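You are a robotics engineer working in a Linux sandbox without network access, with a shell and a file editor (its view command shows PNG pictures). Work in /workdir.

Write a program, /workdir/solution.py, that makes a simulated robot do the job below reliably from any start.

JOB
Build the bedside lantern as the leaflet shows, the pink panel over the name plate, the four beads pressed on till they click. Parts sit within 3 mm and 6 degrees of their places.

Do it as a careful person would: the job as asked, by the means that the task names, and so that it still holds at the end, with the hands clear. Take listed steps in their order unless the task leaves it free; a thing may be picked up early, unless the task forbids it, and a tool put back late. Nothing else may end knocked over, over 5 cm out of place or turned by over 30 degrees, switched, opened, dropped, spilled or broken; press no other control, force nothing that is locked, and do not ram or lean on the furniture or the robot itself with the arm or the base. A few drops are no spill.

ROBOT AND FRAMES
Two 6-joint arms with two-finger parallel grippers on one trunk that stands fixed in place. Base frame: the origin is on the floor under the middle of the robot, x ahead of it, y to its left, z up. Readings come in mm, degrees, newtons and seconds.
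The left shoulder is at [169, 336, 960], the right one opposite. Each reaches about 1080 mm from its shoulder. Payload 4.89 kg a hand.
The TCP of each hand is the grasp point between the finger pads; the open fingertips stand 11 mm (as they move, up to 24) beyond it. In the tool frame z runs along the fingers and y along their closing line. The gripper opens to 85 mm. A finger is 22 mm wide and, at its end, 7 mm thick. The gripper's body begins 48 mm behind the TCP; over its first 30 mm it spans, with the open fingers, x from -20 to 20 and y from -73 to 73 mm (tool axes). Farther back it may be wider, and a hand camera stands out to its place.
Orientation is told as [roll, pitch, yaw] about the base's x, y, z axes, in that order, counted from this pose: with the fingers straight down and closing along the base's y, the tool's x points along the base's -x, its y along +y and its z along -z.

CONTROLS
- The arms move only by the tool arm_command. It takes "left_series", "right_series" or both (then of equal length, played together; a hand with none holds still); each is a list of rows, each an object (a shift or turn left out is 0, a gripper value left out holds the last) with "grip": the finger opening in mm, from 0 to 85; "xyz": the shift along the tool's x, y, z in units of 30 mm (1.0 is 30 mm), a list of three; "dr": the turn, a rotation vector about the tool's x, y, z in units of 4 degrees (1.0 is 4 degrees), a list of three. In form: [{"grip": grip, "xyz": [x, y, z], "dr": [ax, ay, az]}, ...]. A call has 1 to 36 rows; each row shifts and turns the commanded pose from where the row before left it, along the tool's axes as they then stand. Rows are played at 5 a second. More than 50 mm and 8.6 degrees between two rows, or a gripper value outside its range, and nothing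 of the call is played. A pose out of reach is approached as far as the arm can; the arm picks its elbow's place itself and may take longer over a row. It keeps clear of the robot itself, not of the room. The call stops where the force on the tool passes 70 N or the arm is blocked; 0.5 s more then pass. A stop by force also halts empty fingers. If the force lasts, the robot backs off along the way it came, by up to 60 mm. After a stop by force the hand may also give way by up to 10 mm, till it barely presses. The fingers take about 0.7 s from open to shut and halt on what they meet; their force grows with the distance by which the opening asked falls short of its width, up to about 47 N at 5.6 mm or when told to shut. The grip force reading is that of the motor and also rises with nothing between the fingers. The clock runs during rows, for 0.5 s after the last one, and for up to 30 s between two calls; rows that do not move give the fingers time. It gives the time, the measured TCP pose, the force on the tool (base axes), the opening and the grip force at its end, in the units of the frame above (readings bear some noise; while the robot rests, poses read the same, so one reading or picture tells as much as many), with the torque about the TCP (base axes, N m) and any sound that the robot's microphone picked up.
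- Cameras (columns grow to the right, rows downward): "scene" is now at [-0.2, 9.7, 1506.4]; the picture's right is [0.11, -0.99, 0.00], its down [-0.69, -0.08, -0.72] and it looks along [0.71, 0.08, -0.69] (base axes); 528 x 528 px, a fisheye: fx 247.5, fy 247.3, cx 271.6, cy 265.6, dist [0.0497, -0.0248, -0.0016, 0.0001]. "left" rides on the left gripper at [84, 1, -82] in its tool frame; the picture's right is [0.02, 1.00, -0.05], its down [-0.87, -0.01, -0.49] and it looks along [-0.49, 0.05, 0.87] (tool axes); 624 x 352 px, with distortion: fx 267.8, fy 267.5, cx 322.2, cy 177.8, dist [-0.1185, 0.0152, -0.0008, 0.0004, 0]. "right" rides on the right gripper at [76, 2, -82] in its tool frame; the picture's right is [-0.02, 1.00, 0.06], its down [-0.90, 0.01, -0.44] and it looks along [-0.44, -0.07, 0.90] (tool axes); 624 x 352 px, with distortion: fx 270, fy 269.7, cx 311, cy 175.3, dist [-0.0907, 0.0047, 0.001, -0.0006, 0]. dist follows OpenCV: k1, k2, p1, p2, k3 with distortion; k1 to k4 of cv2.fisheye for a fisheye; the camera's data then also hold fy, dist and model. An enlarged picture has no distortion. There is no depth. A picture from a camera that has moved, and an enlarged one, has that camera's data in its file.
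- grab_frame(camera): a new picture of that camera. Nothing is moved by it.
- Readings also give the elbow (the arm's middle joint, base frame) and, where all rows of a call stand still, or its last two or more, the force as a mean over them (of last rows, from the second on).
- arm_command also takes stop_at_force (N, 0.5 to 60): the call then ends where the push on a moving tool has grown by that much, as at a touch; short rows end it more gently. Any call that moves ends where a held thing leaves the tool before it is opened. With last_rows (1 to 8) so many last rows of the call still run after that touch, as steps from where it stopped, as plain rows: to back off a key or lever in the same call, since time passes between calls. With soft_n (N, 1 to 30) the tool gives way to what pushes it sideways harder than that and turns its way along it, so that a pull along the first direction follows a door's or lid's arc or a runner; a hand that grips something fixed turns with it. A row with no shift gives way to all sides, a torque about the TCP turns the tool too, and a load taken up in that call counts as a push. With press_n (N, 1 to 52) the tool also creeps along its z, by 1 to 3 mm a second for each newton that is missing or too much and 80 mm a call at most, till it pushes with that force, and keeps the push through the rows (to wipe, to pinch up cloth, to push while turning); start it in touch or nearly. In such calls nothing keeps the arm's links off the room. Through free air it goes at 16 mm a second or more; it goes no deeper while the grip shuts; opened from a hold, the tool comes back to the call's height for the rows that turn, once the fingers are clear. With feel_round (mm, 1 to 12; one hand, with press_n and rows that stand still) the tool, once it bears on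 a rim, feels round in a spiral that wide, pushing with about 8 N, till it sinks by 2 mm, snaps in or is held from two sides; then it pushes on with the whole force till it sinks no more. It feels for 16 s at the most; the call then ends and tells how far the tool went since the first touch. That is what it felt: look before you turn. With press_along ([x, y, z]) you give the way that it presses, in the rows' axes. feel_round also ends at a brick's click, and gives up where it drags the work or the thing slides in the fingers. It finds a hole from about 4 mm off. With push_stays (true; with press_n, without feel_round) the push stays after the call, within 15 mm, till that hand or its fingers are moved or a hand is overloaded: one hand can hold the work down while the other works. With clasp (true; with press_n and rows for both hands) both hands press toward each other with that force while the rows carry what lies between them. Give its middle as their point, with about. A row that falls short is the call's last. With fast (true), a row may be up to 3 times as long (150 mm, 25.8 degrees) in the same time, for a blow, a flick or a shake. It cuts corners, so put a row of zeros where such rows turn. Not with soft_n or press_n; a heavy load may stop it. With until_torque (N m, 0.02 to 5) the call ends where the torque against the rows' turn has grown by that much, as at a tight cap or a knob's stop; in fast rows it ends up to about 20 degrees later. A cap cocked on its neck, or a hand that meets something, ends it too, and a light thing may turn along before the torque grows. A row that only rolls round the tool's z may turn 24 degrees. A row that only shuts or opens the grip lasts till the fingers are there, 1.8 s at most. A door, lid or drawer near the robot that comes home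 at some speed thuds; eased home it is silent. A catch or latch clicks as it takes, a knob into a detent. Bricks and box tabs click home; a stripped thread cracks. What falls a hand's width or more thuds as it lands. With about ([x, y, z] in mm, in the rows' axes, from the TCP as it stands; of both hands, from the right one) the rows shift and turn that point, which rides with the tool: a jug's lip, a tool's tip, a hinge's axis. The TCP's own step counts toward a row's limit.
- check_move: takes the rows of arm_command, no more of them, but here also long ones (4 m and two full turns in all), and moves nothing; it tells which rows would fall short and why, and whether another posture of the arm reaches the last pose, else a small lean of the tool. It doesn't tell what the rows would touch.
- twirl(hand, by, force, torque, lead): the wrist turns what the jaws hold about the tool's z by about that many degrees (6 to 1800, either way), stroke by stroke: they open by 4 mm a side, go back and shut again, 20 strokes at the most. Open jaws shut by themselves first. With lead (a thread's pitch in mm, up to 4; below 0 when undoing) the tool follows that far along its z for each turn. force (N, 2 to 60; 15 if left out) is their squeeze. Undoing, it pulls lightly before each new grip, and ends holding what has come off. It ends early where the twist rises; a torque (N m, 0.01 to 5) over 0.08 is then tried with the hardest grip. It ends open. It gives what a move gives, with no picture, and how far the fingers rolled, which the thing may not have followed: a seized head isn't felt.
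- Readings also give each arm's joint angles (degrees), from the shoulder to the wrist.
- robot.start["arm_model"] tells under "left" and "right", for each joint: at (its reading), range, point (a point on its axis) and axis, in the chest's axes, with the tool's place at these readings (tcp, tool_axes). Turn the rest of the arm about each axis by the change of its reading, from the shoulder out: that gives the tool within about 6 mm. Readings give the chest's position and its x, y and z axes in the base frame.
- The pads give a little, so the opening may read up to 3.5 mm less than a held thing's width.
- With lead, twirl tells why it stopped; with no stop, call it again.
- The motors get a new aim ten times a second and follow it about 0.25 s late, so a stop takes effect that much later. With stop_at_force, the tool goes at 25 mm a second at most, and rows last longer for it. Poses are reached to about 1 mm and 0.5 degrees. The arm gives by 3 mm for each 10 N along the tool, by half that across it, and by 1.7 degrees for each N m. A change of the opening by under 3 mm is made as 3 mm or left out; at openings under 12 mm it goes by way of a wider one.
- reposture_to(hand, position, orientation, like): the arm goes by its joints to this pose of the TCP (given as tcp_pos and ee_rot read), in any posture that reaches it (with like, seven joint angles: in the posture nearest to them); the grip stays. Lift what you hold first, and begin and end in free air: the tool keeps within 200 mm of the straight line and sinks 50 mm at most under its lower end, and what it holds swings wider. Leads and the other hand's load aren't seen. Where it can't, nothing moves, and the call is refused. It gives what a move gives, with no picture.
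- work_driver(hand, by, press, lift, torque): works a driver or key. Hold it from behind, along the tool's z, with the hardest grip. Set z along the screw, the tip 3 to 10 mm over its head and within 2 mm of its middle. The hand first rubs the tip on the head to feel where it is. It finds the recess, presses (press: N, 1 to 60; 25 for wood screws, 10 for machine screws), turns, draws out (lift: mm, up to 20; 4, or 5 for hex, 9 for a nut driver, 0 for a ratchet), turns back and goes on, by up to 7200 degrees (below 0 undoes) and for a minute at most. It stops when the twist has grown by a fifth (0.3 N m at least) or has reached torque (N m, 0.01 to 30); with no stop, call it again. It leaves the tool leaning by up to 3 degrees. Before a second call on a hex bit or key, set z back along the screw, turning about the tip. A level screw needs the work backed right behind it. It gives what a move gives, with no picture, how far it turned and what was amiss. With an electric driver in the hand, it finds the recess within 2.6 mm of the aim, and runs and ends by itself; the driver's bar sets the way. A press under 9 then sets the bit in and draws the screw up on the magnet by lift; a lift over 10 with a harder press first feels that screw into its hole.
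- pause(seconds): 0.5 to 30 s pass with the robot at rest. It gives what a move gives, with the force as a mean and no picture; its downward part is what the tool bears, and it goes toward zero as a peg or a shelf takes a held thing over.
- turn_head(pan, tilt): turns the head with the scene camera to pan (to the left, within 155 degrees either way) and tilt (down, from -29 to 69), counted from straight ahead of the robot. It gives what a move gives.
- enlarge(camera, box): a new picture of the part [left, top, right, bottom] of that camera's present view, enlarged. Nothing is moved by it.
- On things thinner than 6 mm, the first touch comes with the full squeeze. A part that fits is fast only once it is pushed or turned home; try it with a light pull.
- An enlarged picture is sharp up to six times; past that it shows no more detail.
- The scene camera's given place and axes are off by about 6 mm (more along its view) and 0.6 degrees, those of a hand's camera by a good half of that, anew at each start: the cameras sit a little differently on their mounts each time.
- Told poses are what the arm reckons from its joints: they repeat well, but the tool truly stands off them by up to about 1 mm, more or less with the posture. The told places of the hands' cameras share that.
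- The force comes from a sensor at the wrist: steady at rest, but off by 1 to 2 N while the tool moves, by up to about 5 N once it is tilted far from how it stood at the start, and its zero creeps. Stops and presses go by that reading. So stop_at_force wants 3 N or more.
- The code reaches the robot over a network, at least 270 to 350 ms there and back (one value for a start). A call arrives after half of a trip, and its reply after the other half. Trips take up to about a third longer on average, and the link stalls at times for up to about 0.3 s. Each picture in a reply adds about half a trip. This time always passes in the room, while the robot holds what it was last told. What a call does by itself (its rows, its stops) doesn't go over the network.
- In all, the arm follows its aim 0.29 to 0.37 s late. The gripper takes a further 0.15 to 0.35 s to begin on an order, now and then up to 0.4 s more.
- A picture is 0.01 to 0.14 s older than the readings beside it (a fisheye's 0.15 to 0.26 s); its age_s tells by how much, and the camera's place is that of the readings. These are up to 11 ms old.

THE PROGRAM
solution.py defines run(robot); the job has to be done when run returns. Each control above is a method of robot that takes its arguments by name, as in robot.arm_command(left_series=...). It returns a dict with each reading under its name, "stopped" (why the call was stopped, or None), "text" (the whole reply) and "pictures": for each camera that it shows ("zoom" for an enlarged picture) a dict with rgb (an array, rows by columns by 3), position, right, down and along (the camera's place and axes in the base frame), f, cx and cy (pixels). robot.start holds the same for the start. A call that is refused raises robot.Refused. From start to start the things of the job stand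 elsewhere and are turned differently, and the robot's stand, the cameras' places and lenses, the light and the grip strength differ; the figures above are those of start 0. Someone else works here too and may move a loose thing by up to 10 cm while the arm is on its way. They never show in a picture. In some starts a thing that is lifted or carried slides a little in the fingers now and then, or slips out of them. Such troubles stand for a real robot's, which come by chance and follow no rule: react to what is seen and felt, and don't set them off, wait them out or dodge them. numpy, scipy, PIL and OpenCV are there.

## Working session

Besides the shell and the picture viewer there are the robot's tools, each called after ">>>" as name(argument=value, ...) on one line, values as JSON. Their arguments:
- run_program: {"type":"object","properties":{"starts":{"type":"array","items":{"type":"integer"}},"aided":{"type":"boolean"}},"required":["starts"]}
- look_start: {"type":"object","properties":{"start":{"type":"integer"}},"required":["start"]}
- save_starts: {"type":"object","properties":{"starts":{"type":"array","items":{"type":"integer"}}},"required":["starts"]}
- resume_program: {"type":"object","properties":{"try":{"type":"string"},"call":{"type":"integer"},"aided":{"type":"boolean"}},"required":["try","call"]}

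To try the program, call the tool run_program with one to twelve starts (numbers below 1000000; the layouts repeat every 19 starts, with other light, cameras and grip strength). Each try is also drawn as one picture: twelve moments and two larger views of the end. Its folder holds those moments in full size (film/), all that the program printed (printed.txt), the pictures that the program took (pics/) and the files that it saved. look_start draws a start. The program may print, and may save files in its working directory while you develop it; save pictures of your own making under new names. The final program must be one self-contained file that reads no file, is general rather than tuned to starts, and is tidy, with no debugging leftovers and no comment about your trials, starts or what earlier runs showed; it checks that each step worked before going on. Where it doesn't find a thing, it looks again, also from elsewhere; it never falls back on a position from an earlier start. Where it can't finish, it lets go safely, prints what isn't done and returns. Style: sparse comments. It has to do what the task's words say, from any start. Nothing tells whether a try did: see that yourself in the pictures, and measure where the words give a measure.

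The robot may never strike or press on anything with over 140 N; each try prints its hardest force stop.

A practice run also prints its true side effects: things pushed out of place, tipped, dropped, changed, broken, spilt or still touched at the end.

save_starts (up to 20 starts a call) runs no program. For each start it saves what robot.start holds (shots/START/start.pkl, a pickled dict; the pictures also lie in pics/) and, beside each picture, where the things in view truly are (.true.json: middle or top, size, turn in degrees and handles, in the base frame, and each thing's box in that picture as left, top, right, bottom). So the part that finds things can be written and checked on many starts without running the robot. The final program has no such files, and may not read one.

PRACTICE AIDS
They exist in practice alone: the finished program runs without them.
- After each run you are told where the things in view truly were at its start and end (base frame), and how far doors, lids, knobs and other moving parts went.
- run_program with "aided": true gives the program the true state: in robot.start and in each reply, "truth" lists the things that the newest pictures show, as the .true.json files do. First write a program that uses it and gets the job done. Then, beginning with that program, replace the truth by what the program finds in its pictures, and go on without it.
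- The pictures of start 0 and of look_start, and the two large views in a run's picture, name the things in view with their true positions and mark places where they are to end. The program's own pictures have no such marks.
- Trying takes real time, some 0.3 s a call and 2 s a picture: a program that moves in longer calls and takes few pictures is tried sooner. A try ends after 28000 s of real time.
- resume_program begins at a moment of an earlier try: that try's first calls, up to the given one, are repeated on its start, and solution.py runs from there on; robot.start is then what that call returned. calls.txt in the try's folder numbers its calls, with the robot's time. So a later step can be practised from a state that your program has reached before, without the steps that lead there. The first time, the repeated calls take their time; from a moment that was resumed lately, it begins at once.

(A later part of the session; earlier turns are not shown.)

```bash
cd /workdir && ls && wc -l src/*.py && cat build.sh && cat src/a_geom.py src/b_vision.py
```

```text
__pycache__
build.sh
dev
ev.sh
exp.sh
lg.sh
m.png
mont.py
ov.py
pics
pz.py
runs
shots
solution.py
src
src_008
src_010
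src_011
src_012
src_013
start0
summ.py
summ2.py
   252 src/a_geom.py
   229 src/b_vision.py
   223 src/c_find.py
   221 src/d_world.py
   184 src/e_robot.py
   948 src/f_build.py
  2057 total
#!/bin/bash
cd /workdir
if [ "$1" = final ]; then cat src/[a-y]_*.py | grep -v '^\s*trace(' > solution.py; else cat src/[a-y]_*.py dev/z_dev.py > solution.py; fi
if [ "$1" = drop ]; then (echo "DROP=$2; SKIP=$3"; cat dev/y_drop.py) >> solution.py; fi
python3 -m py_compile solution.py && wc -l solution.py
"""Builds the bedside lantern as its leaflet shows.

Poses are 4x4 matrices in the robot's base frame (mm, degrees). A part's origin is the middle of
its foot. A hand's frame has its origin at the TCP, z toward the wrist and the camera on the -x side.
"""
import collections
import contextlib
import functools
import itertools

import cv2
import numpy as np
from numpy.linalg import inv, norm
from scipy.linalg import block_diag
from scipy.ndimage import gaussian_filter1d
from scipy.spatial import ConvexHull, KDTree
from scipy.spatial.transform import Rotation

TOOL_AXES = np.array([-1, 1, -1])

# The kit's measures at its nominal size; the actual size is measured on the base.
BASE_HALF, BASE_TOP, RING, PITCH = 66.0, 28.0, 5.9, 48.0
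TENON, POST_TOP, PIN_TIP = 18.0, 133.0, 150.8
PANEL_HALF, PANEL_TOP = 42.7, 112.8
ROOF_HALF, ROOF_PLATE, PLINTH_TOP, ROOF_TOP = 69.0, 6.0, 14.0, 32.0
CANDLE_BODY, CANDLE_TOP, BEAD_TOP = 45.0, 65.8, 18.4
TRAY_FLOOR, RIM, RACK = 4.0, 11.0, 25.0
CORNERS = ((1, 1), (-1, 1), (-1, -1), (1, -1))
PANELS = ("blue", "green", "yellow", "pink")
PARTS = ("candle", "post", *PANELS, "roof", "bead")

# height, width between the jaws, height of the fingertips in the grip, length of the way into its place,
# leeway in the felt end of that way, turn that leaves it the same, tilt it may stand at, step of the search
Kind = collections.namedtuple("Kind", "height width tips entry leeway symmetry wobble grid")
KINDS = {
    "base": Kind(BASE_TOP, 0, 0, 0, 0, 90, 0, 6),
    "candle": Kind(CANDLE_TOP, 44, 12, RING, 4, 7.5, 0, 2),
    "post": Kind(PIN_TIP, 18, 92, TENON, 7, 90, 1, 2.5),
    "roof": Kind(ROOF_TOP, 24, PLINTH_TOP + 1.5, PIN_TIP - POST_TOP, 4, 90, 0.3, 6),
    "bead": Kind(BEAD_TOP, 17.5, 3, PIN_TIP - POST_TOP - ROOF_PLATE, 4, 7.5, 0, 2.5),
    **dict.fromkeys(PANELS, Kind(PANEL_TOP, 3, 74, POST_TOP - TENON, 12, 180, 2.5, 4)),
}

# How far a fitted part may sit off its place: x, y, z, roll, pitch, yaw.
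PLAY = {"candle": (0.7, 0.7, 0, 0, 0, 0), "post": (0, 0, 0, 1, 1, 1), "roof": (1.5, 1.5, 0, 0, 0, 1.5),
        "bead": (1.5, 1.5, 0, 0, 0, 0), **dict.fromkeys(PANELS, (0, 0.7, 0, 0.7, 0, 0))}

# The leaflet's page: its dark figures (middle, half size, squareness), the cells of the panel
# steps, and where a cell shows the part's icon and a panel at the front, right, back and left.
SHEET_LEAN = 28.0
FIGURES = (((-152, 221), (45, 28), 1.3), ((-27, 55), (29, 37), 2.5), ((123, 47), (34, 34), 8))
PANEL_CELLS = ((147, 229), (-152, 140), (-52, 140), (48, 140))
ICON, PANEL_SPOTS = (38, 36), ((-7, -5), (12, 2), (5, 11), (-11, 9))

# A usual table's height, only to aim the first looks; the true height is felt.
TABLE_GUESS = 740.0
TABLE_TINT = (1.025, 1.02, 0.955)

# Least hue, greatest hue and least saturation, with the wood's hue set to 20 degrees.
COLOURS = {
    "wood": (5, 32, 0.24), "brass": (31, 62, 0.52), "red": (-14, 9, 0.42),
    "pink": (-65, 8, 0.14), "yellow": (35, 70, 0.28), "green": (74, 170, 0.1),
    "blue": (174, 240, 0.125),
}

# How far in from the contour a glossy thing's colour may begin, and how far a contour may seem swollen.
SHEEN = {"red": 3.0, "brass": 1.0}
SWELL = 0.2
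UNDECIDED = 0.35


# Geometry

def pose(x=0.0, y=0.0, z=0.0, roll=0.0, pitch=0.0, yaw=0.0):
    angles = np.radians([roll, pitch, yaw])
    (cr, cp, cy), (sr, sp, sy) = np.cos(angles), np.sin(angles)
    return np.array([[cy * cp, cy * sp * sr - sy * cr, cy * sp * cr + sy * sr, x],
                     [sy * cp, sy * sp * sr + cy * cr, sy * sp * cr - cy * sr, y],
                     [-sp, cp * sr, cp * cr, z],
                     [0, 0, 0, 1.0]])


def scaling(factor):
    return np.diag([factor, factor, factor, 1.0])


def apply(T, points):
    return np.asarray(points, float) @ T[:3, :3].T + T[:3, 3]


def apply_all(poses, points):
    return points @ poses[:, :3, :3].transpose(0, 2, 1) + poses[:, None, :3, 3]


def raised(T, height):
    return pose(z=height) @ T


def wrap(angle, period=360.0):
    return (angle + period / 2) % period - period / 2


def heading(vector):
    return float(np.degrees(np.arctan2(vector[1], vector[0])))


def yaw_of(T):
    return heading((T[0, 0] + T[1, 1], T[1, 0] - T[0, 1]))


def tilt_of(T):
    return float(np.degrees(np.arccos(np.clip(T[2, 2], -1, 1))))


def turn_vector(T):
    return Rotation.from_matrix(T[:3, :3]).as_rotvec(degrees=True)


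def turning(vector):
    T = np.eye(4)
    T[:3, :3] = Rotation.from_rotvec(vector, degrees=True).as_matrix()
    return T


def gap(A, B):
    return float(norm(A[:3, 3] - B[:3, 3]))


def box(xs, ys, zs):
    return np.array(list(itertools.product(xs, ys, zs)), float)


def slab(half, low, high):
    return box((-half, half), (-half, half), (low, high))


def lathe(*profile):
    a = np.linspace(0, 2 * np.pi, 28, endpoint=False)
    return np.vstack([np.c_[r * np.cos(a), r * np.sin(a), np.full_like(a, z)] for r, z in profile])


class Solid:
    """A convex piece of a model or, given a normal, the flat mouth of a hole in that colour."""

    def __init__(self, points, colour=None, weight=1.0, normal=None, dark=False):
        self.points = np.asarray(points, float)
        self.colour, self.weight, self.dark = colour, weight, dark
        self.normal = None if normal is None else np.asarray(normal, float)
        self.centre = self.points.mean(0)
        self.radius = norm(self.points - self.centre, axis=1).max()
        if normal is None:
            self.planes = np.unique(ConvexHull(self.points).equations.round(6), axis=0)

    def hides(self, eye, points, margin):
        rays = points - eye
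        nearest = np.clip(rays @ (self.centre - eye) / (rays * rays).sum(1), 0, 1)
        hidden = norm(eye + rays * nearest[:, None] - self.centre, axis=1) < self.radius + margin
        if hidden.any():
            start = self.planes[:, :3] @ eye + self.planes[:, 3] - margin
            rate = rays[hidden] @ self.planes[:, :3].T + 1e-9
            cross = -start / rate
            enter = np.where(rate < 0, cross, 0).max(1)
            hidden[hidden] = enter < np.where(rate > 0, cross, 1).min(1)
        return hidden

    def distances(self, points):
        return (points @ self.planes[:, :3].T + self.planes[:, 3]).max(1)

    def cloud(self):
        """Points spread over the surface."""
        step = 5.0 if self.radius < 150 else 15.0
        axes = [np.linspace(low, high, int((high - low) / step) + 2)
                for low, high in zip(self.points.min(0), self.points.max(0))]
        grid = box(*axes)
        depth = -self.distances(grid)
        return np.vstack([self.points, grid[(depth > -0.01) & (depth < step * 0.7)]])


@functools.lru_cache(None)
def model_of(kind, size):
    def solid(points, *args, **kwargs):
        return Solid(points * size, *args, **kwargs)

    up = (0, 0, 1)
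    holes = [np.array([x * PITCH, y * PITCH, 0]) for x, y in CORNERS]
    if kind == "base":
        return [solid(slab(BASE_HALF, 0, BASE_TOP), "wood"),
                solid(lathe((26.6, BASE_TOP), (26.6, BASE_TOP + RING)), "brass", 0.5),
                *(solid(slab(6.2, BASE_TOP, BASE_TOP) + c, "wood", 2, up, True) for c in holes)]
    if kind == "candle":
        return [solid(lathe((1.5, CANDLE_BODY), (4.2, 51.5), (0.7, CANDLE_TOP)), "flame", 2),
                solid(lathe((21, 0), (22, 1), (22, CANDLE_BODY - 1), (21, CANDLE_BODY)), "wax", 0.7)]
    if kind == "post":
        groove = box((8.8,), (-2.6, 2.6), (TENON, POST_TOP))
        faces = [pose(yaw=a) for a in (0, 90, 180, 270)]
        return [solid(lathe((3, POST_TOP), (3, PIN_TIP - 5), (1, PIN_TIP)), "brass", 3),
                solid(slab(8.9, TENON, POST_TOP), "wood"),
                solid(np.vstack([slab(4, 0, 0), slab(5.9, 3, TENON)]), "wood"),
                *(solid(apply(F, groove), "wood", 0.5, F[:3, 0], True) for F in faces)]
    if kind == "roof":
        return [solid(slab(ROOF_HALF, 0, ROOF_PLATE), "wood"),
                solid(slab(30, ROOF_PLATE, PLINTH_TOP)),
                solid(lathe((12, PLINTH_TOP), (12, 28), (4, ROOF_TOP))),
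                *(solid(lathe((3.8, ROOF_PLATE)) + c, "wood", 0.5, up) for c in holes)]
    if kind == "bead":
        return [solid(lathe((8, 0), (9, 1), (9, 12), (8, 15), (5.5, 17.3), (1, BEAD_TOP)), "red")]
    if kind in PANELS:
        return [solid(box((-PANEL_HALF, PANEL_HALF), (-1.5, 1.5), (0, PANEL_TOP)), kind)]
    if kind == "rack":
        return [solid(box((-50, 50), (-14, 14), (-5, RACK - 5)))]
    if kind == "hand":
        return hand_model(0)
    if kind == "leaflet":
        return [Solid(np.vstack([box((-210, 210), (0, 195), (0,)), box((-210, 210), (95, 135), (268,))]))]
    racks = ((67, 103),) if kind == "post tray" else ((45, 68), (92, 115))
    return [*(solid(box((-115, 115), (131 * side, 135 * side), (0, RIM))) for side in (1, -1)),
            *(solid(box((111 * side, 115 * side), (-135, 135), (0, RIM))) for side in (1, -1)),
            *(solid(box((-106, 106), rack, (0, RACK))) for rack in racks)]


def corners(model, T):
    return apply(T, np.vstack([solid.points for solid in model]))


def lowest(model, T):
    return corners(model, T)[:, 2].min()


def tip_length(opening):
    """How far the fingertips stand beyond the TCP."""
    return np.sqrt(57.15 ** 2 - (opening / 2 - 5.5) ** 2) - 33.7


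@functools.lru_cache(None)
def hand_model(opening):
    """The fingers with their links, the gripper's body, the camera and the wrist."""
    y, z = opening / 2, -tip_length(opening)
    finger = [box((-11, 11), (y, y + 7.4), (z, z + 37.5)),
              box((-8, 8), (y + 7, y + 14), (z + 7, z + 45)),
              np.vstack([box((-19.5, 19.5), (y + 1.5, y + 14), (z + 39,)),
                         box((-19.5, 19.5), (y + 31,), (z + 50,)),
                         box((-19.5, 19.5), (7, 54 + y * 0.45), (82,))])]
    rest = [box((-20, 20), (-40, 40), (48, 78)), box((-100, -40), (-16, 16), (68, 120)),
            box((20, 58), (-20, 20), (65, 110)), lathe((42, 78), (42, 190)), lathe((62, 190), (62, 300))]
    return [Solid(p * (1, side, 1)) for p in finger for side in (1, -1)] + [Solid(p) for p in rest]


@functools.lru_cache(None)
def bite(opening):
    """The space that the pads sweep as they shut."""
    return [Solid(box((-11, 11), (-opening / 2, opening / 2), np.array([0, 37.5]) - tip_length(opening)))]


# Vision

def camera_pose(picture):
    T = np.eye(4)
    left, _, right = np.linalg.svd(np.c_[picture["right"], picture["down"], picture["along"]])
    T[:3, :3], T[:3, 3] = left @ right, picture["position"]
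    return T


def ramp(values, middle, width):
    return np.clip((values - middle) / width + 0.5, 0, 1)


def sample(image, pixels):
    """The image's values at an array of pixel positions; zero outside."""
    flat = np.clip(pixels.reshape(-1, 2), -9, 9999).astype(np.float32)
    padded = np.pad(flat, ((0, 1024 - len(flat) % 1024), (0, 0))).reshape(-1, 1024, 2)
    values = cv2.remap(image, padded, None, cv2.INTER_LINEAR)
    return values.reshape(-1, *image.shape[2:])[:len(flat)].reshape(pixels.shape[:-1] + image.shape[2:])


class View:
    """An undistorted picture with its camera's pose and the bodies that stand in front of it."""

    def __init__(self, picture, camera, blockers=()):
        self.picture, self.camera, self.blockers = picture, camera, list(blockers)
        self.told = camera_pose(picture)
        self.focal, self.middle = picture["f"], np.array([picture["cx"], picture["cy"]])
        self.extent = np.array(picture["rgb"].shape[1::-1])
        self.refresh()

    def refresh(self):
        self.pose = self.told @ self.camera.correction
        self.eye, self.inverse = self.pose[:3, 3], inv(self.pose)
        self.rgb = (self.picture["rgb"] / self.camera.gains).astype(np.float32)
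        self.hsv = cv2.cvtColor(cv2.GaussianBlur(self.rgb, (0, 0), 0.8) / 255, cv2.COLOR_RGB2HSV)
        self.masks = {}

    def project(self, points):
        local = apply(self.inverse, points)
        return self.middle + self.focal * local[..., :2] / np.maximum(local[..., 2:], 5.0)

    def on_level(self, pixels, height):
        rays = np.c_[(pixels - self.middle) / self.focal, np.ones(len(pixels))] @ self.pose[:3, :3].T
        return self.eye + rays * ((height - self.eye[2]) / np.minimum(rays[:, 2:], -1e-3))

    def shows(self, pixels):
        return ((pixels > 4) & (pixels < self.extent - 5)).all(-1)

    def pixel_size(self, points):
        return np.maximum(apply(self.inverse, points)[..., 2], 5.0) / self.focal

    def mask(self, colour):
        """How well each pixel fits a colour, from 0 to 1."""
        if colour not in self.masks:
            hue, saturation, value = np.moveaxis(self.hsv, 2, 0)
            hue = hue - self.camera.hue_shift * ramp(-abs(wrap(hue - 20)), -40, 50)
            if colour == "wax":
                mask = ramp(-saturation, -0.33, 0.1) * ramp(value, 0.18, 0.1)
            elif colour == "pad":
                mask = ramp(-value, -0.5, 0.2) * (1 - self.mask("wood"))
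            elif colour == "flame":
                mask = ramp(-abs(wrap(hue - 40)), -17, 6) * ramp(saturation, 0.5, 0.15)
            else:
                low, high, least = COLOURS[colour]
                off = abs(wrap(hue - (low + high) / 2))
                mask = ramp(-off, (low - high) / 2, 6) * ramp(saturation, least, max(least / 3, 0.06))
                mask *= ramp(saturation * value, 0.022, 0.02)
            self.masks[colour] = mask.astype(np.float32)
        return self.masks[colour]

    def colour_at(self, colour, points):
        return sample(self.mask(colour), self.project(points))


class Outline:
    """Points on the visible contours of a model, in the model's frame."""

    def __init__(self, view, model, T, blockers=(), spacing=5.0):
        self.view, self.model, self.swell = view, model, 0.0
        eye = apply(inv(T), view.eye)
        points, tangents, owners = [np.zeros((0, 3))], [np.zeros((0, 3))], [np.zeros(0, int)]
        for index, solid in enumerate(model):
            if solid.colour is None or not self.faces(solid, eye):
                continue
            pixels = view.project(apply(T, solid.points)).astype(np.float32)
            ring = cv2.convexHull(pixels, returnPoints=False)[:, 0]
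            ring = ring if solid.normal is None else ring[::-1]
            after = np.roll(ring, -1)
            lengths = norm(pixels[after] - pixels[ring], axis=1) + 1e-6
            count = int(np.clip(lengths.sum() / spacing, 12, 900 / spacing))
            shares = lengths ** (0.4 if len(solid.points) == 8 else 1)
            ends = np.cumsum(shares)
            along = (np.arange(count) + 0.5) / count * ends[-1]
            side = np.searchsorted(ends, along)
            steps = solid.points[after[side]] - solid.points[ring[side]]
            found = solid.points[after[side]] - steps * ((ends[side] - along) / shares[side])[:, None]
            free = np.ones(count, bool)
            for other in model:
                if other is not solid and other.normal is None:
                    blends = solid.normal is None and other.colour == solid.colour
                    free &= ~other.hides(eye, found + blends * (found - eye), -0.25)
            points.append(found[free])
            tangents.append(steps[free] / (norm(steps[free], axis=1, keepdims=True) + 1e-9))
            owners.append(np.full(free.sum(), index))
        points, tangents, owners = np.vstack(points), np.vstack(tangents), np.concatenate(owners)
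        weights = np.array([solid.weight for solid in model])[owners]
        world = apply(T, points)
        seen = view.shows(view.project(world))
        for other_model, other_pose in [*view.blockers, *blockers]:
            back = inv(other_pose)
            for solid in other_model:
                if solid.normal is None and seen.any():
                    seen[seen] = ~solid.hides(apply(back, view.eye), apply(back, world[seen]), 0.8)
        self.visible = weights[seen].sum() / max(weights.sum(), 1e-6)
        self.points, self.tangents = points[seen], tangents[seen]
        self.owners, self.weights = owners[seen], weights[seen]
        outward = np.cross(self.tangents, self.points - eye)
        self.outward = outward / (norm(outward, axis=1, keepdims=True) + 1e-9)

    @staticmethod
    def faces(solid, eye):
        if solid.normal is None:
            return True
        sight = eye - solid.centre
        return sight[2] > 0 if solid.normal[2] else sight @ solid.normal > 0.8 * norm(sight[:2]) + 15

    def scores(self, poses, depth):
        """For each pose: how well the model's colours fill the contour and end at it."""
        total, weight, factor = np.zeros(len(poses)), 1e-6, 1.0
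        for index, solid in enumerate(self.model):
            points, outward = self.points[self.owners == index], self.outward[self.owners == index]
            if solid.normal is not None or not len(points):
                continue
            if solid.colour == "wax":
                inner = np.vstack([points + share * (solid.centre - points) for share in (0.2, 0.4, 0.6)])
                factor = ramp(self.view.colour_at("wax", apply_all(poses, inner)).mean(1), 0.75, 0.3)
                continue
            inside, outside = (self.view.colour_at(solid.colour, apply_all(poses, points + way * outward)).sum(1)
                               for way in (-depth, depth))
            total += solid.weight * (inside - outside)
            weight += solid.weight * len(points)
        return factor * total / weight

    def snap(self, T, reach):
        """Finds the picture's edge across the contour at each point, within reach (mm)."""
        view, world = self.view, apply(T, self.points)
        pixels = view.project(world)
        along = view.project(apply(T, self.points + 0.1 * self.tangents)) - pixels
        along /= norm(along, axis=1, keepdims=True) + 1e-9
        self.across = np.c_[along[:, 1], -along[:, 0]]
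        self.grain = view.pixel_size(world)
        self.span = np.clip(reach / self.grain, 2.5, 70)
        sheen = {colour: max(4, int(depth / self.grain.mean())) for colour, depth in SHEEN.items()}
        steps = np.arange(-int(self.span.max()) - max(sheen.values()) - 2, int(self.span.max()) + 7)
        line = pixels[:, None] + self.across[:, None] * steps[:, None]
        profile = np.mean([sample(view.rgb, line + k * along[:, None]) for k in (-2, -1, 0, 1, 2)], 0)
        slope = gaussian_filter1d(profile, 1.0, axis=1, order=1)
        strength = norm(slope, axis=2) * view.shows(line)
        fitness = np.zeros_like(strength)
        for index, solid in enumerate(self.model):
            own = self.owners == index
            if own.any():
                colour = sample(view.mask(solid.colour), line[own])
                inside = np.max([np.roll(colour, k, 1) for k in range(2, sheen.get(solid.colour, 4) + 1, 2)], 0)
                if solid.dark:
                    fitness[own] = inside * (slope[own].sum(2) < 0)
                elif solid.normal is not None or solid.colour in ("wax", "pad"):
                    fitness[own] = inside
                else:
                    fitness[own] = inside * (1 - 0.8 * np.roll(colour, -3, 1))
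        peak = (strength >= np.roll(strength, 1, 1)) & (strength > np.roll(strength, -1, 1))
        quality = np.sqrt(np.clip(strength - 1.2, 0, 25)) * fitness * peak
        near = np.clip(1 - 0.5 * (steps / self.span[:, None]) ** 2, 0, 1) * (abs(steps) <= self.span[:, None])
        rows, best = np.arange(len(pixels)), (quality * near)[:, 1:-1].argmax(1) + 1
        before, top, after = (strength[rows, best + k] for k in (-1, 0, 1))
        shift = np.clip(0.5 * (before - after) / np.minimum(before - 2 * top + after, -1e-6), -1, 1)
        self.edges = pixels + self.across * (steps[best] + shift)[:, None]
        self.trust = np.clip(quality[rows, best] / 1.8, 0, 1) * (near[rows, best] > 0)

    def misses(self, T):
        return ((self.view.project(apply(T, self.points)) - self.edges) * self.across).sum(1)

    def support(self, T, owner=None):
        """The share of the visible contour, or of one solid's, that lies on a fitting edge."""
        own = self.weights * (1 if owner is None else self.owners == owner)
        if np.count_nonzero(own) < 4:
            return 0.0
        close = abs(self.misses(T) + self.swell) < np.maximum(1.2, 0.5 / self.grain)
        return float((close * self.trust) @ own / own.sum())


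def fit(items, spread, reach=5.0):
    """Fits numbers, each within about its spread of zero, so that the models meet their edges.

    An item is (view, model, function from the numbers to the model's pose, blockers).
    Gives the numbers and the items' outlines.
    """
    spread = np.asarray(spread, float)
    x, free = np.zeros(len(spread)), np.flatnonzero(spread)
    for distance in (reach, 0.7 * reach, 0.4 * reach, min(0.25 * reach, 1.5), 0.6):
        outlines = [Outline(view, model, place(x), blockers) for view, model, place, blockers in items]
        used = [(o, item[2]) for o, item in zip(outlines, items) if len(o.points)]
        if not used:
            break
        for outline, place in used:
            outline.snap(place(x), distance)

        def misses(numbers):
            return np.concatenate([o.misses(place(numbers)) for o, place in used])

        trust = np.concatenate([o.trust * o.weights * min(1, 40 / o.weights.sum()) for o, _ in used])
        span = np.concatenate([o.span for o, _ in used])
        noise = np.concatenate([np.maximum(1.0, 0.25 / o.grain) for o, _ in used])
        start = misses(x)
        slopes = np.array([misses(x + 0.01 * spread * (np.arange(len(x)) == i)) - start for i in free]).T * 100
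        swells = [(SWELL + SHEEN.get(o.model[-1].colour, 0) / 10) / o.grain for o, _ in used]
        slopes = np.c_[slopes, block_diag(*swells).T]
        step, sofar = np.zeros(slopes.shape[1]), np.pad(x[free] / spread[free], (0, len(used)))
        for tolerance in (1, 0.5, 0.3, 0.2, 0.15, 0.15):
            weight = trust / noise ** 2 / (1 + ((start + slopes @ step) / (0.3 + tolerance * span)) ** 2)
            step = -np.linalg.solve(slopes.T @ (slopes * weight[:, None]) + np.eye(len(step)),
                                    slopes.T @ (start * weight) + sofar)
        x[free] += step[:len(free)] * spread[free]
        for (outline, _), swell, amount in zip(used, swells, step[len(free):]):
            outline.swell = swell * np.clip(amount, -2, 2)
    return x, outlines
```

```bash
cd /workdir && cat src/e_robot.py
```

```text
# The robot

class Setback(Exception):
    """An attempt went wrong and may be made again."""


class Slipped(Setback):
    """The held part has left the fingers."""


class Stuck(Setback):
    """Another attempt is unlikely to go better."""


class Camera:
    def __init__(self, robot, name):
        self.robot, self.name, self.lens = robot, name, robot.start["pictures"][name]
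        self.correction, self.gains, self.hue_shift = np.eye(4), np.ones(3), 0.0

    def frame(self, told, points, blockers=()):
        """An enlarged picture that just holds the points."""
        lens, local = self.lens, apply(inv(told @ self.correction), points)
        slopes = local[:, :2] / np.maximum(local[:, 2:], 5.0)
        radius = norm(slopes, axis=1, keepdims=True) + 1e-9
        bent = np.arctan(radius) if lens.get("model") == "fisheye" else np.minimum(radius, 1.6)
        bent = bent * (1 + lens["dist"][0] * bent ** 2 + lens["dist"][1] * bent ** 4)
        extent = np.array(lens["rgb"].shape[1::-1])
        pixels = np.clip((lens["cx"], lens["cy"]) + lens["f"] * slopes * bent / radius, 0, extent)
        half = extent / 2 * np.clip((np.ptp(pixels, axis=0) / extent).max(), 0.18, 1)
        middle = np.clip((pixels.min(0) + pixels.max(0)) / 2, half, extent - half)
        corners = np.round([*(middle - half), *(middle + half)]).astype(int).tolist()
        return View(self.robot.enlarge(camera=self.name, box=corners)["pictures"]["zoom"], self, blockers)

    def balance(self, view):
        """Takes out the colour cast by the picture's near-grey parts and its wood."""
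        pixels, gains = view.picture["rgb"][::4, ::4].reshape(-1, 3) + 1.0, np.ones(3)
        for tolerance in (0.35, 0.2, 0.15):
            even = pixels / gains
            grey = pixels[(np.ptp(even, axis=1) < tolerance * even.max(1)) & (abs(pixels.max(1) - 155) < 90)]
            if len(grey):
                gains = np.median(grey / grey.mean(1, keepdims=True), 0)
        self.gains = gains / TABLE_TINT
        view.refresh()
        hue, saturation, value = view.hsv.reshape(-1, 3).T
        wood = hue[(hue < 34) & (saturation > 0.3) & (saturation < 0.6) & (value > 0.15)]
        self.hue_shift = float(np.median(wood)) - 20 if len(wood) else 0.0


class Head:
    def __init__(self, robot):
        self.robot, self.camera = robot, Camera(robot, "scene")
        self.told = camera_pose(self.camera.lens)

    def turn(self, pan, tilt):
        self.robot.turn_head(pan=pan, tilt=tilt)
        self.told = camera_pose(self.robot.grab_frame(camera="scene")["pictures"]["scene"])

    def look(self, points):
        return self.camera.frame(self.told, points)


class Arm:
    REACH, ROLL = 808.0, 170.0

    def __init__(self, robot, name):
        self.robot, self.name, self.camera = robot, name, Camera(robot, name)
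        self.side = 1 if name == "left" else -1
        self.root = np.array([60.0, 420.0 * self.side, 960.0])
        self.home = pose(400, 560 * self.side, 1110, yaw=30 * self.side)
        self.least_opening, self.clicks, self.stays = None, 0, False
        self.read(robot.start)
        self.mount = inv(self.pose) @ camera_pose(self.camera.lens)

    def read(self, reply):
        self.pose = pose(*reply[self.name + "_tcp_pos"], *reply[self.name + "_ee_rot"])
        self.opening, self.force = reply[self.name + "_opening"], np.array(reply[self.name + "_ft_force"])

    def look(self, points):
        return self.camera.frame(self.pose @ self.mount, points, [(hand_model(self.opening)[:6], self.pose)])

    def posture(self, hand):
        """The arm's stretch, the heading of its plane and its wrist's roll for a pose of the hand."""
        wrist = apply(hand, (0, 0, 242)) - self.root
        radius = np.sqrt(max(wrist[:2] @ wrist[:2] - 134 ** 2, 1))
        azimuth = heading(wrist) + self.side * heading((radius, 134))
        x, y, z = (pose(yaw=-azimuth) @ hand)[:3, :3].T
        out = np.array([z[2], 0, -z[0]]) / np.hypot(z[0], z[2])
        return norm((radius, 0, wrist[2]) - 100 * out), azimuth, heading((out @ x, -out @ y))

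    def links(self, hand):
        """Points along the wrist and the forearm, seen from above."""
        chain = np.array([(0, 0, 0), (-100, 0, 0), (-100, 127, 0), (-200, 127, 0), (-300, 127, 0)])
        return apply(pose(*apply(hand, (0, 0, 242)), yaw=self.posture(hand)[1]), chain * (1, self.side, 1))[:, :2]

    def reaches(self, *hands):
        return all(200 < stretch < self.REACH and abs(roll) < self.ROLL
                   for stretch, _, roll in map(self.posture, hands))

    def nearest(self, hand):
        """A pose to look from, drawn in and turned as far as the arm needs."""
        for _ in range(6):
            stretch, azimuth, roll = self.posture(hand)
            pull = apply(pose(yaw=azimuth), (np.clip(stretch, 210, self.REACH - 2) - stretch, 0, 0))
            hand = pose(*pull) @ hand @ pose(yaw=np.clip(roll, 2 - self.ROLL, self.ROLL - 2) - roll)
        return hand

    def coordinates(self, hand):
        _, azimuth, roll = self.posture(hand)
        yaw = azimuth + roll + wrap(yaw_of(hand) - azimuth - roll)
        return np.r_[hand[:3, 3], turn_vector(hand @ pose(yaw=-yaw)), yaw]

    def line(self, start, end, step):
        """Poses along a straight line, turning the way that the wrist's range allows."""
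        first = self.coordinates(start)
        change = self.coordinates(end) - first
        count = int(max(norm(change[:3]) / step, norm(change[3:]) / 8.2)) + 1
        return [pose(*q[:3]) @ turning(q[3:6]) @ pose(yaw=q[6])
                for q in first + change * np.arange(1, count + 1)[:, None] / count]

    def attainable(self, goal, point=(0, 0, 0)):
        """The pose that whole steps of the drive (1 mm, half a degree) lead to, with a point of the hand kept true."""
        T = turning(np.round(2 * turn_vector(goal @ inv(self.pose))) / 2) @ self.pose
        T[:3, 3] = self.pose[:3, 3]
        return pose(*np.round(apply(goal, point) - apply(T, point))) @ T

    def play(self, rows, **options):
        """Plays rows; tells whether they ran to their end."""
        for first in range(0, len(rows), 36):
            reply = self.robot.arm_command(**{self.name + "_series": rows[first:first + 36]}, **options)
            self.read(reply)
            self.clicks += any(sound in str(reply.get("heard")) for sound in ("snap", "click"))
            if self.least_opening is not None:
                if self.opening < self.least_opening or "left the tool" in str(reply["stopped"]):
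                    self.least_opening = None
                    raise Slipped("it slipped out of the fingers")
            if reply["stopped"]:
                return False
        return True

    def follow(self, poses, grip=None, **options):
        rows = []
        for before, after in zip([self.pose, *poses], [*poses, poses[-1]]):
            change = inv(before) @ after
            count = int(max(norm(change[:3, 3]) / 49.5, norm(turn_vector(change)) / 8.55)) + 1
            turn = turn_vector(change) / count
            rows += [{"xyz": (TOOL_AXES * apply(turning(-done * turn), change[:3, 3]) / 30 / count).tolist(),
                      "dr": (TOOL_AXES * turn / 4).tolist()} for done in range(count)]
        if grip is not None:
            rows[0]["grip"] = float(grip)
        return self.play(rows, **options)

    def move(self, *goals, step=45.0, grip=None):
        poses, goals = [], [*goals[:-1], self.attainable(goals[-1])]
        for start, goal in zip([self.pose, *goals], goals):
            poses += self.line(start, goal, step) + [goal]
        if not self.follow(poses, grip):
            raise Setback("the arm was stopped on its way")

    def settle(self, goal, point=(0, 0, 0)):
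        """Goes to a nearby pose as exactly as the drive can."""
        for _ in range(3):
            aim = self.attainable(goal, point)
            if abs(apply(goal, point) - apply(self.pose, point)).max() < 0.7 and np.allclose(aim[:3, :3], self.pose[:3, :3], atol=0.01):
                break
            self.move(aim, step=15)

    def feel(self, shift, force, step=5.0):
        """Moves by a shift until the push has grown by the force; tells whether it did."""
        return not self.follow(self.line(self.pose, pose(*np.round(shift)) @ self.pose, step), stop_at_force=force)

    def sink(self, height, force, step=5.0):
        return self.feel((0, 0, height - self.pose[2, 3]), force, step)

    def downward(self):
        return (-TOOL_AXES * self.pose[2, :3]).tolist()

    def feel_round(self, width=4):
        self.play([{}, {}], press_n=9, feel_round=width, press_along=self.downward())

    def grip(self, opening):
        self.least_opening = None
        self.play([{"grip": float(opening)}, {}])
```

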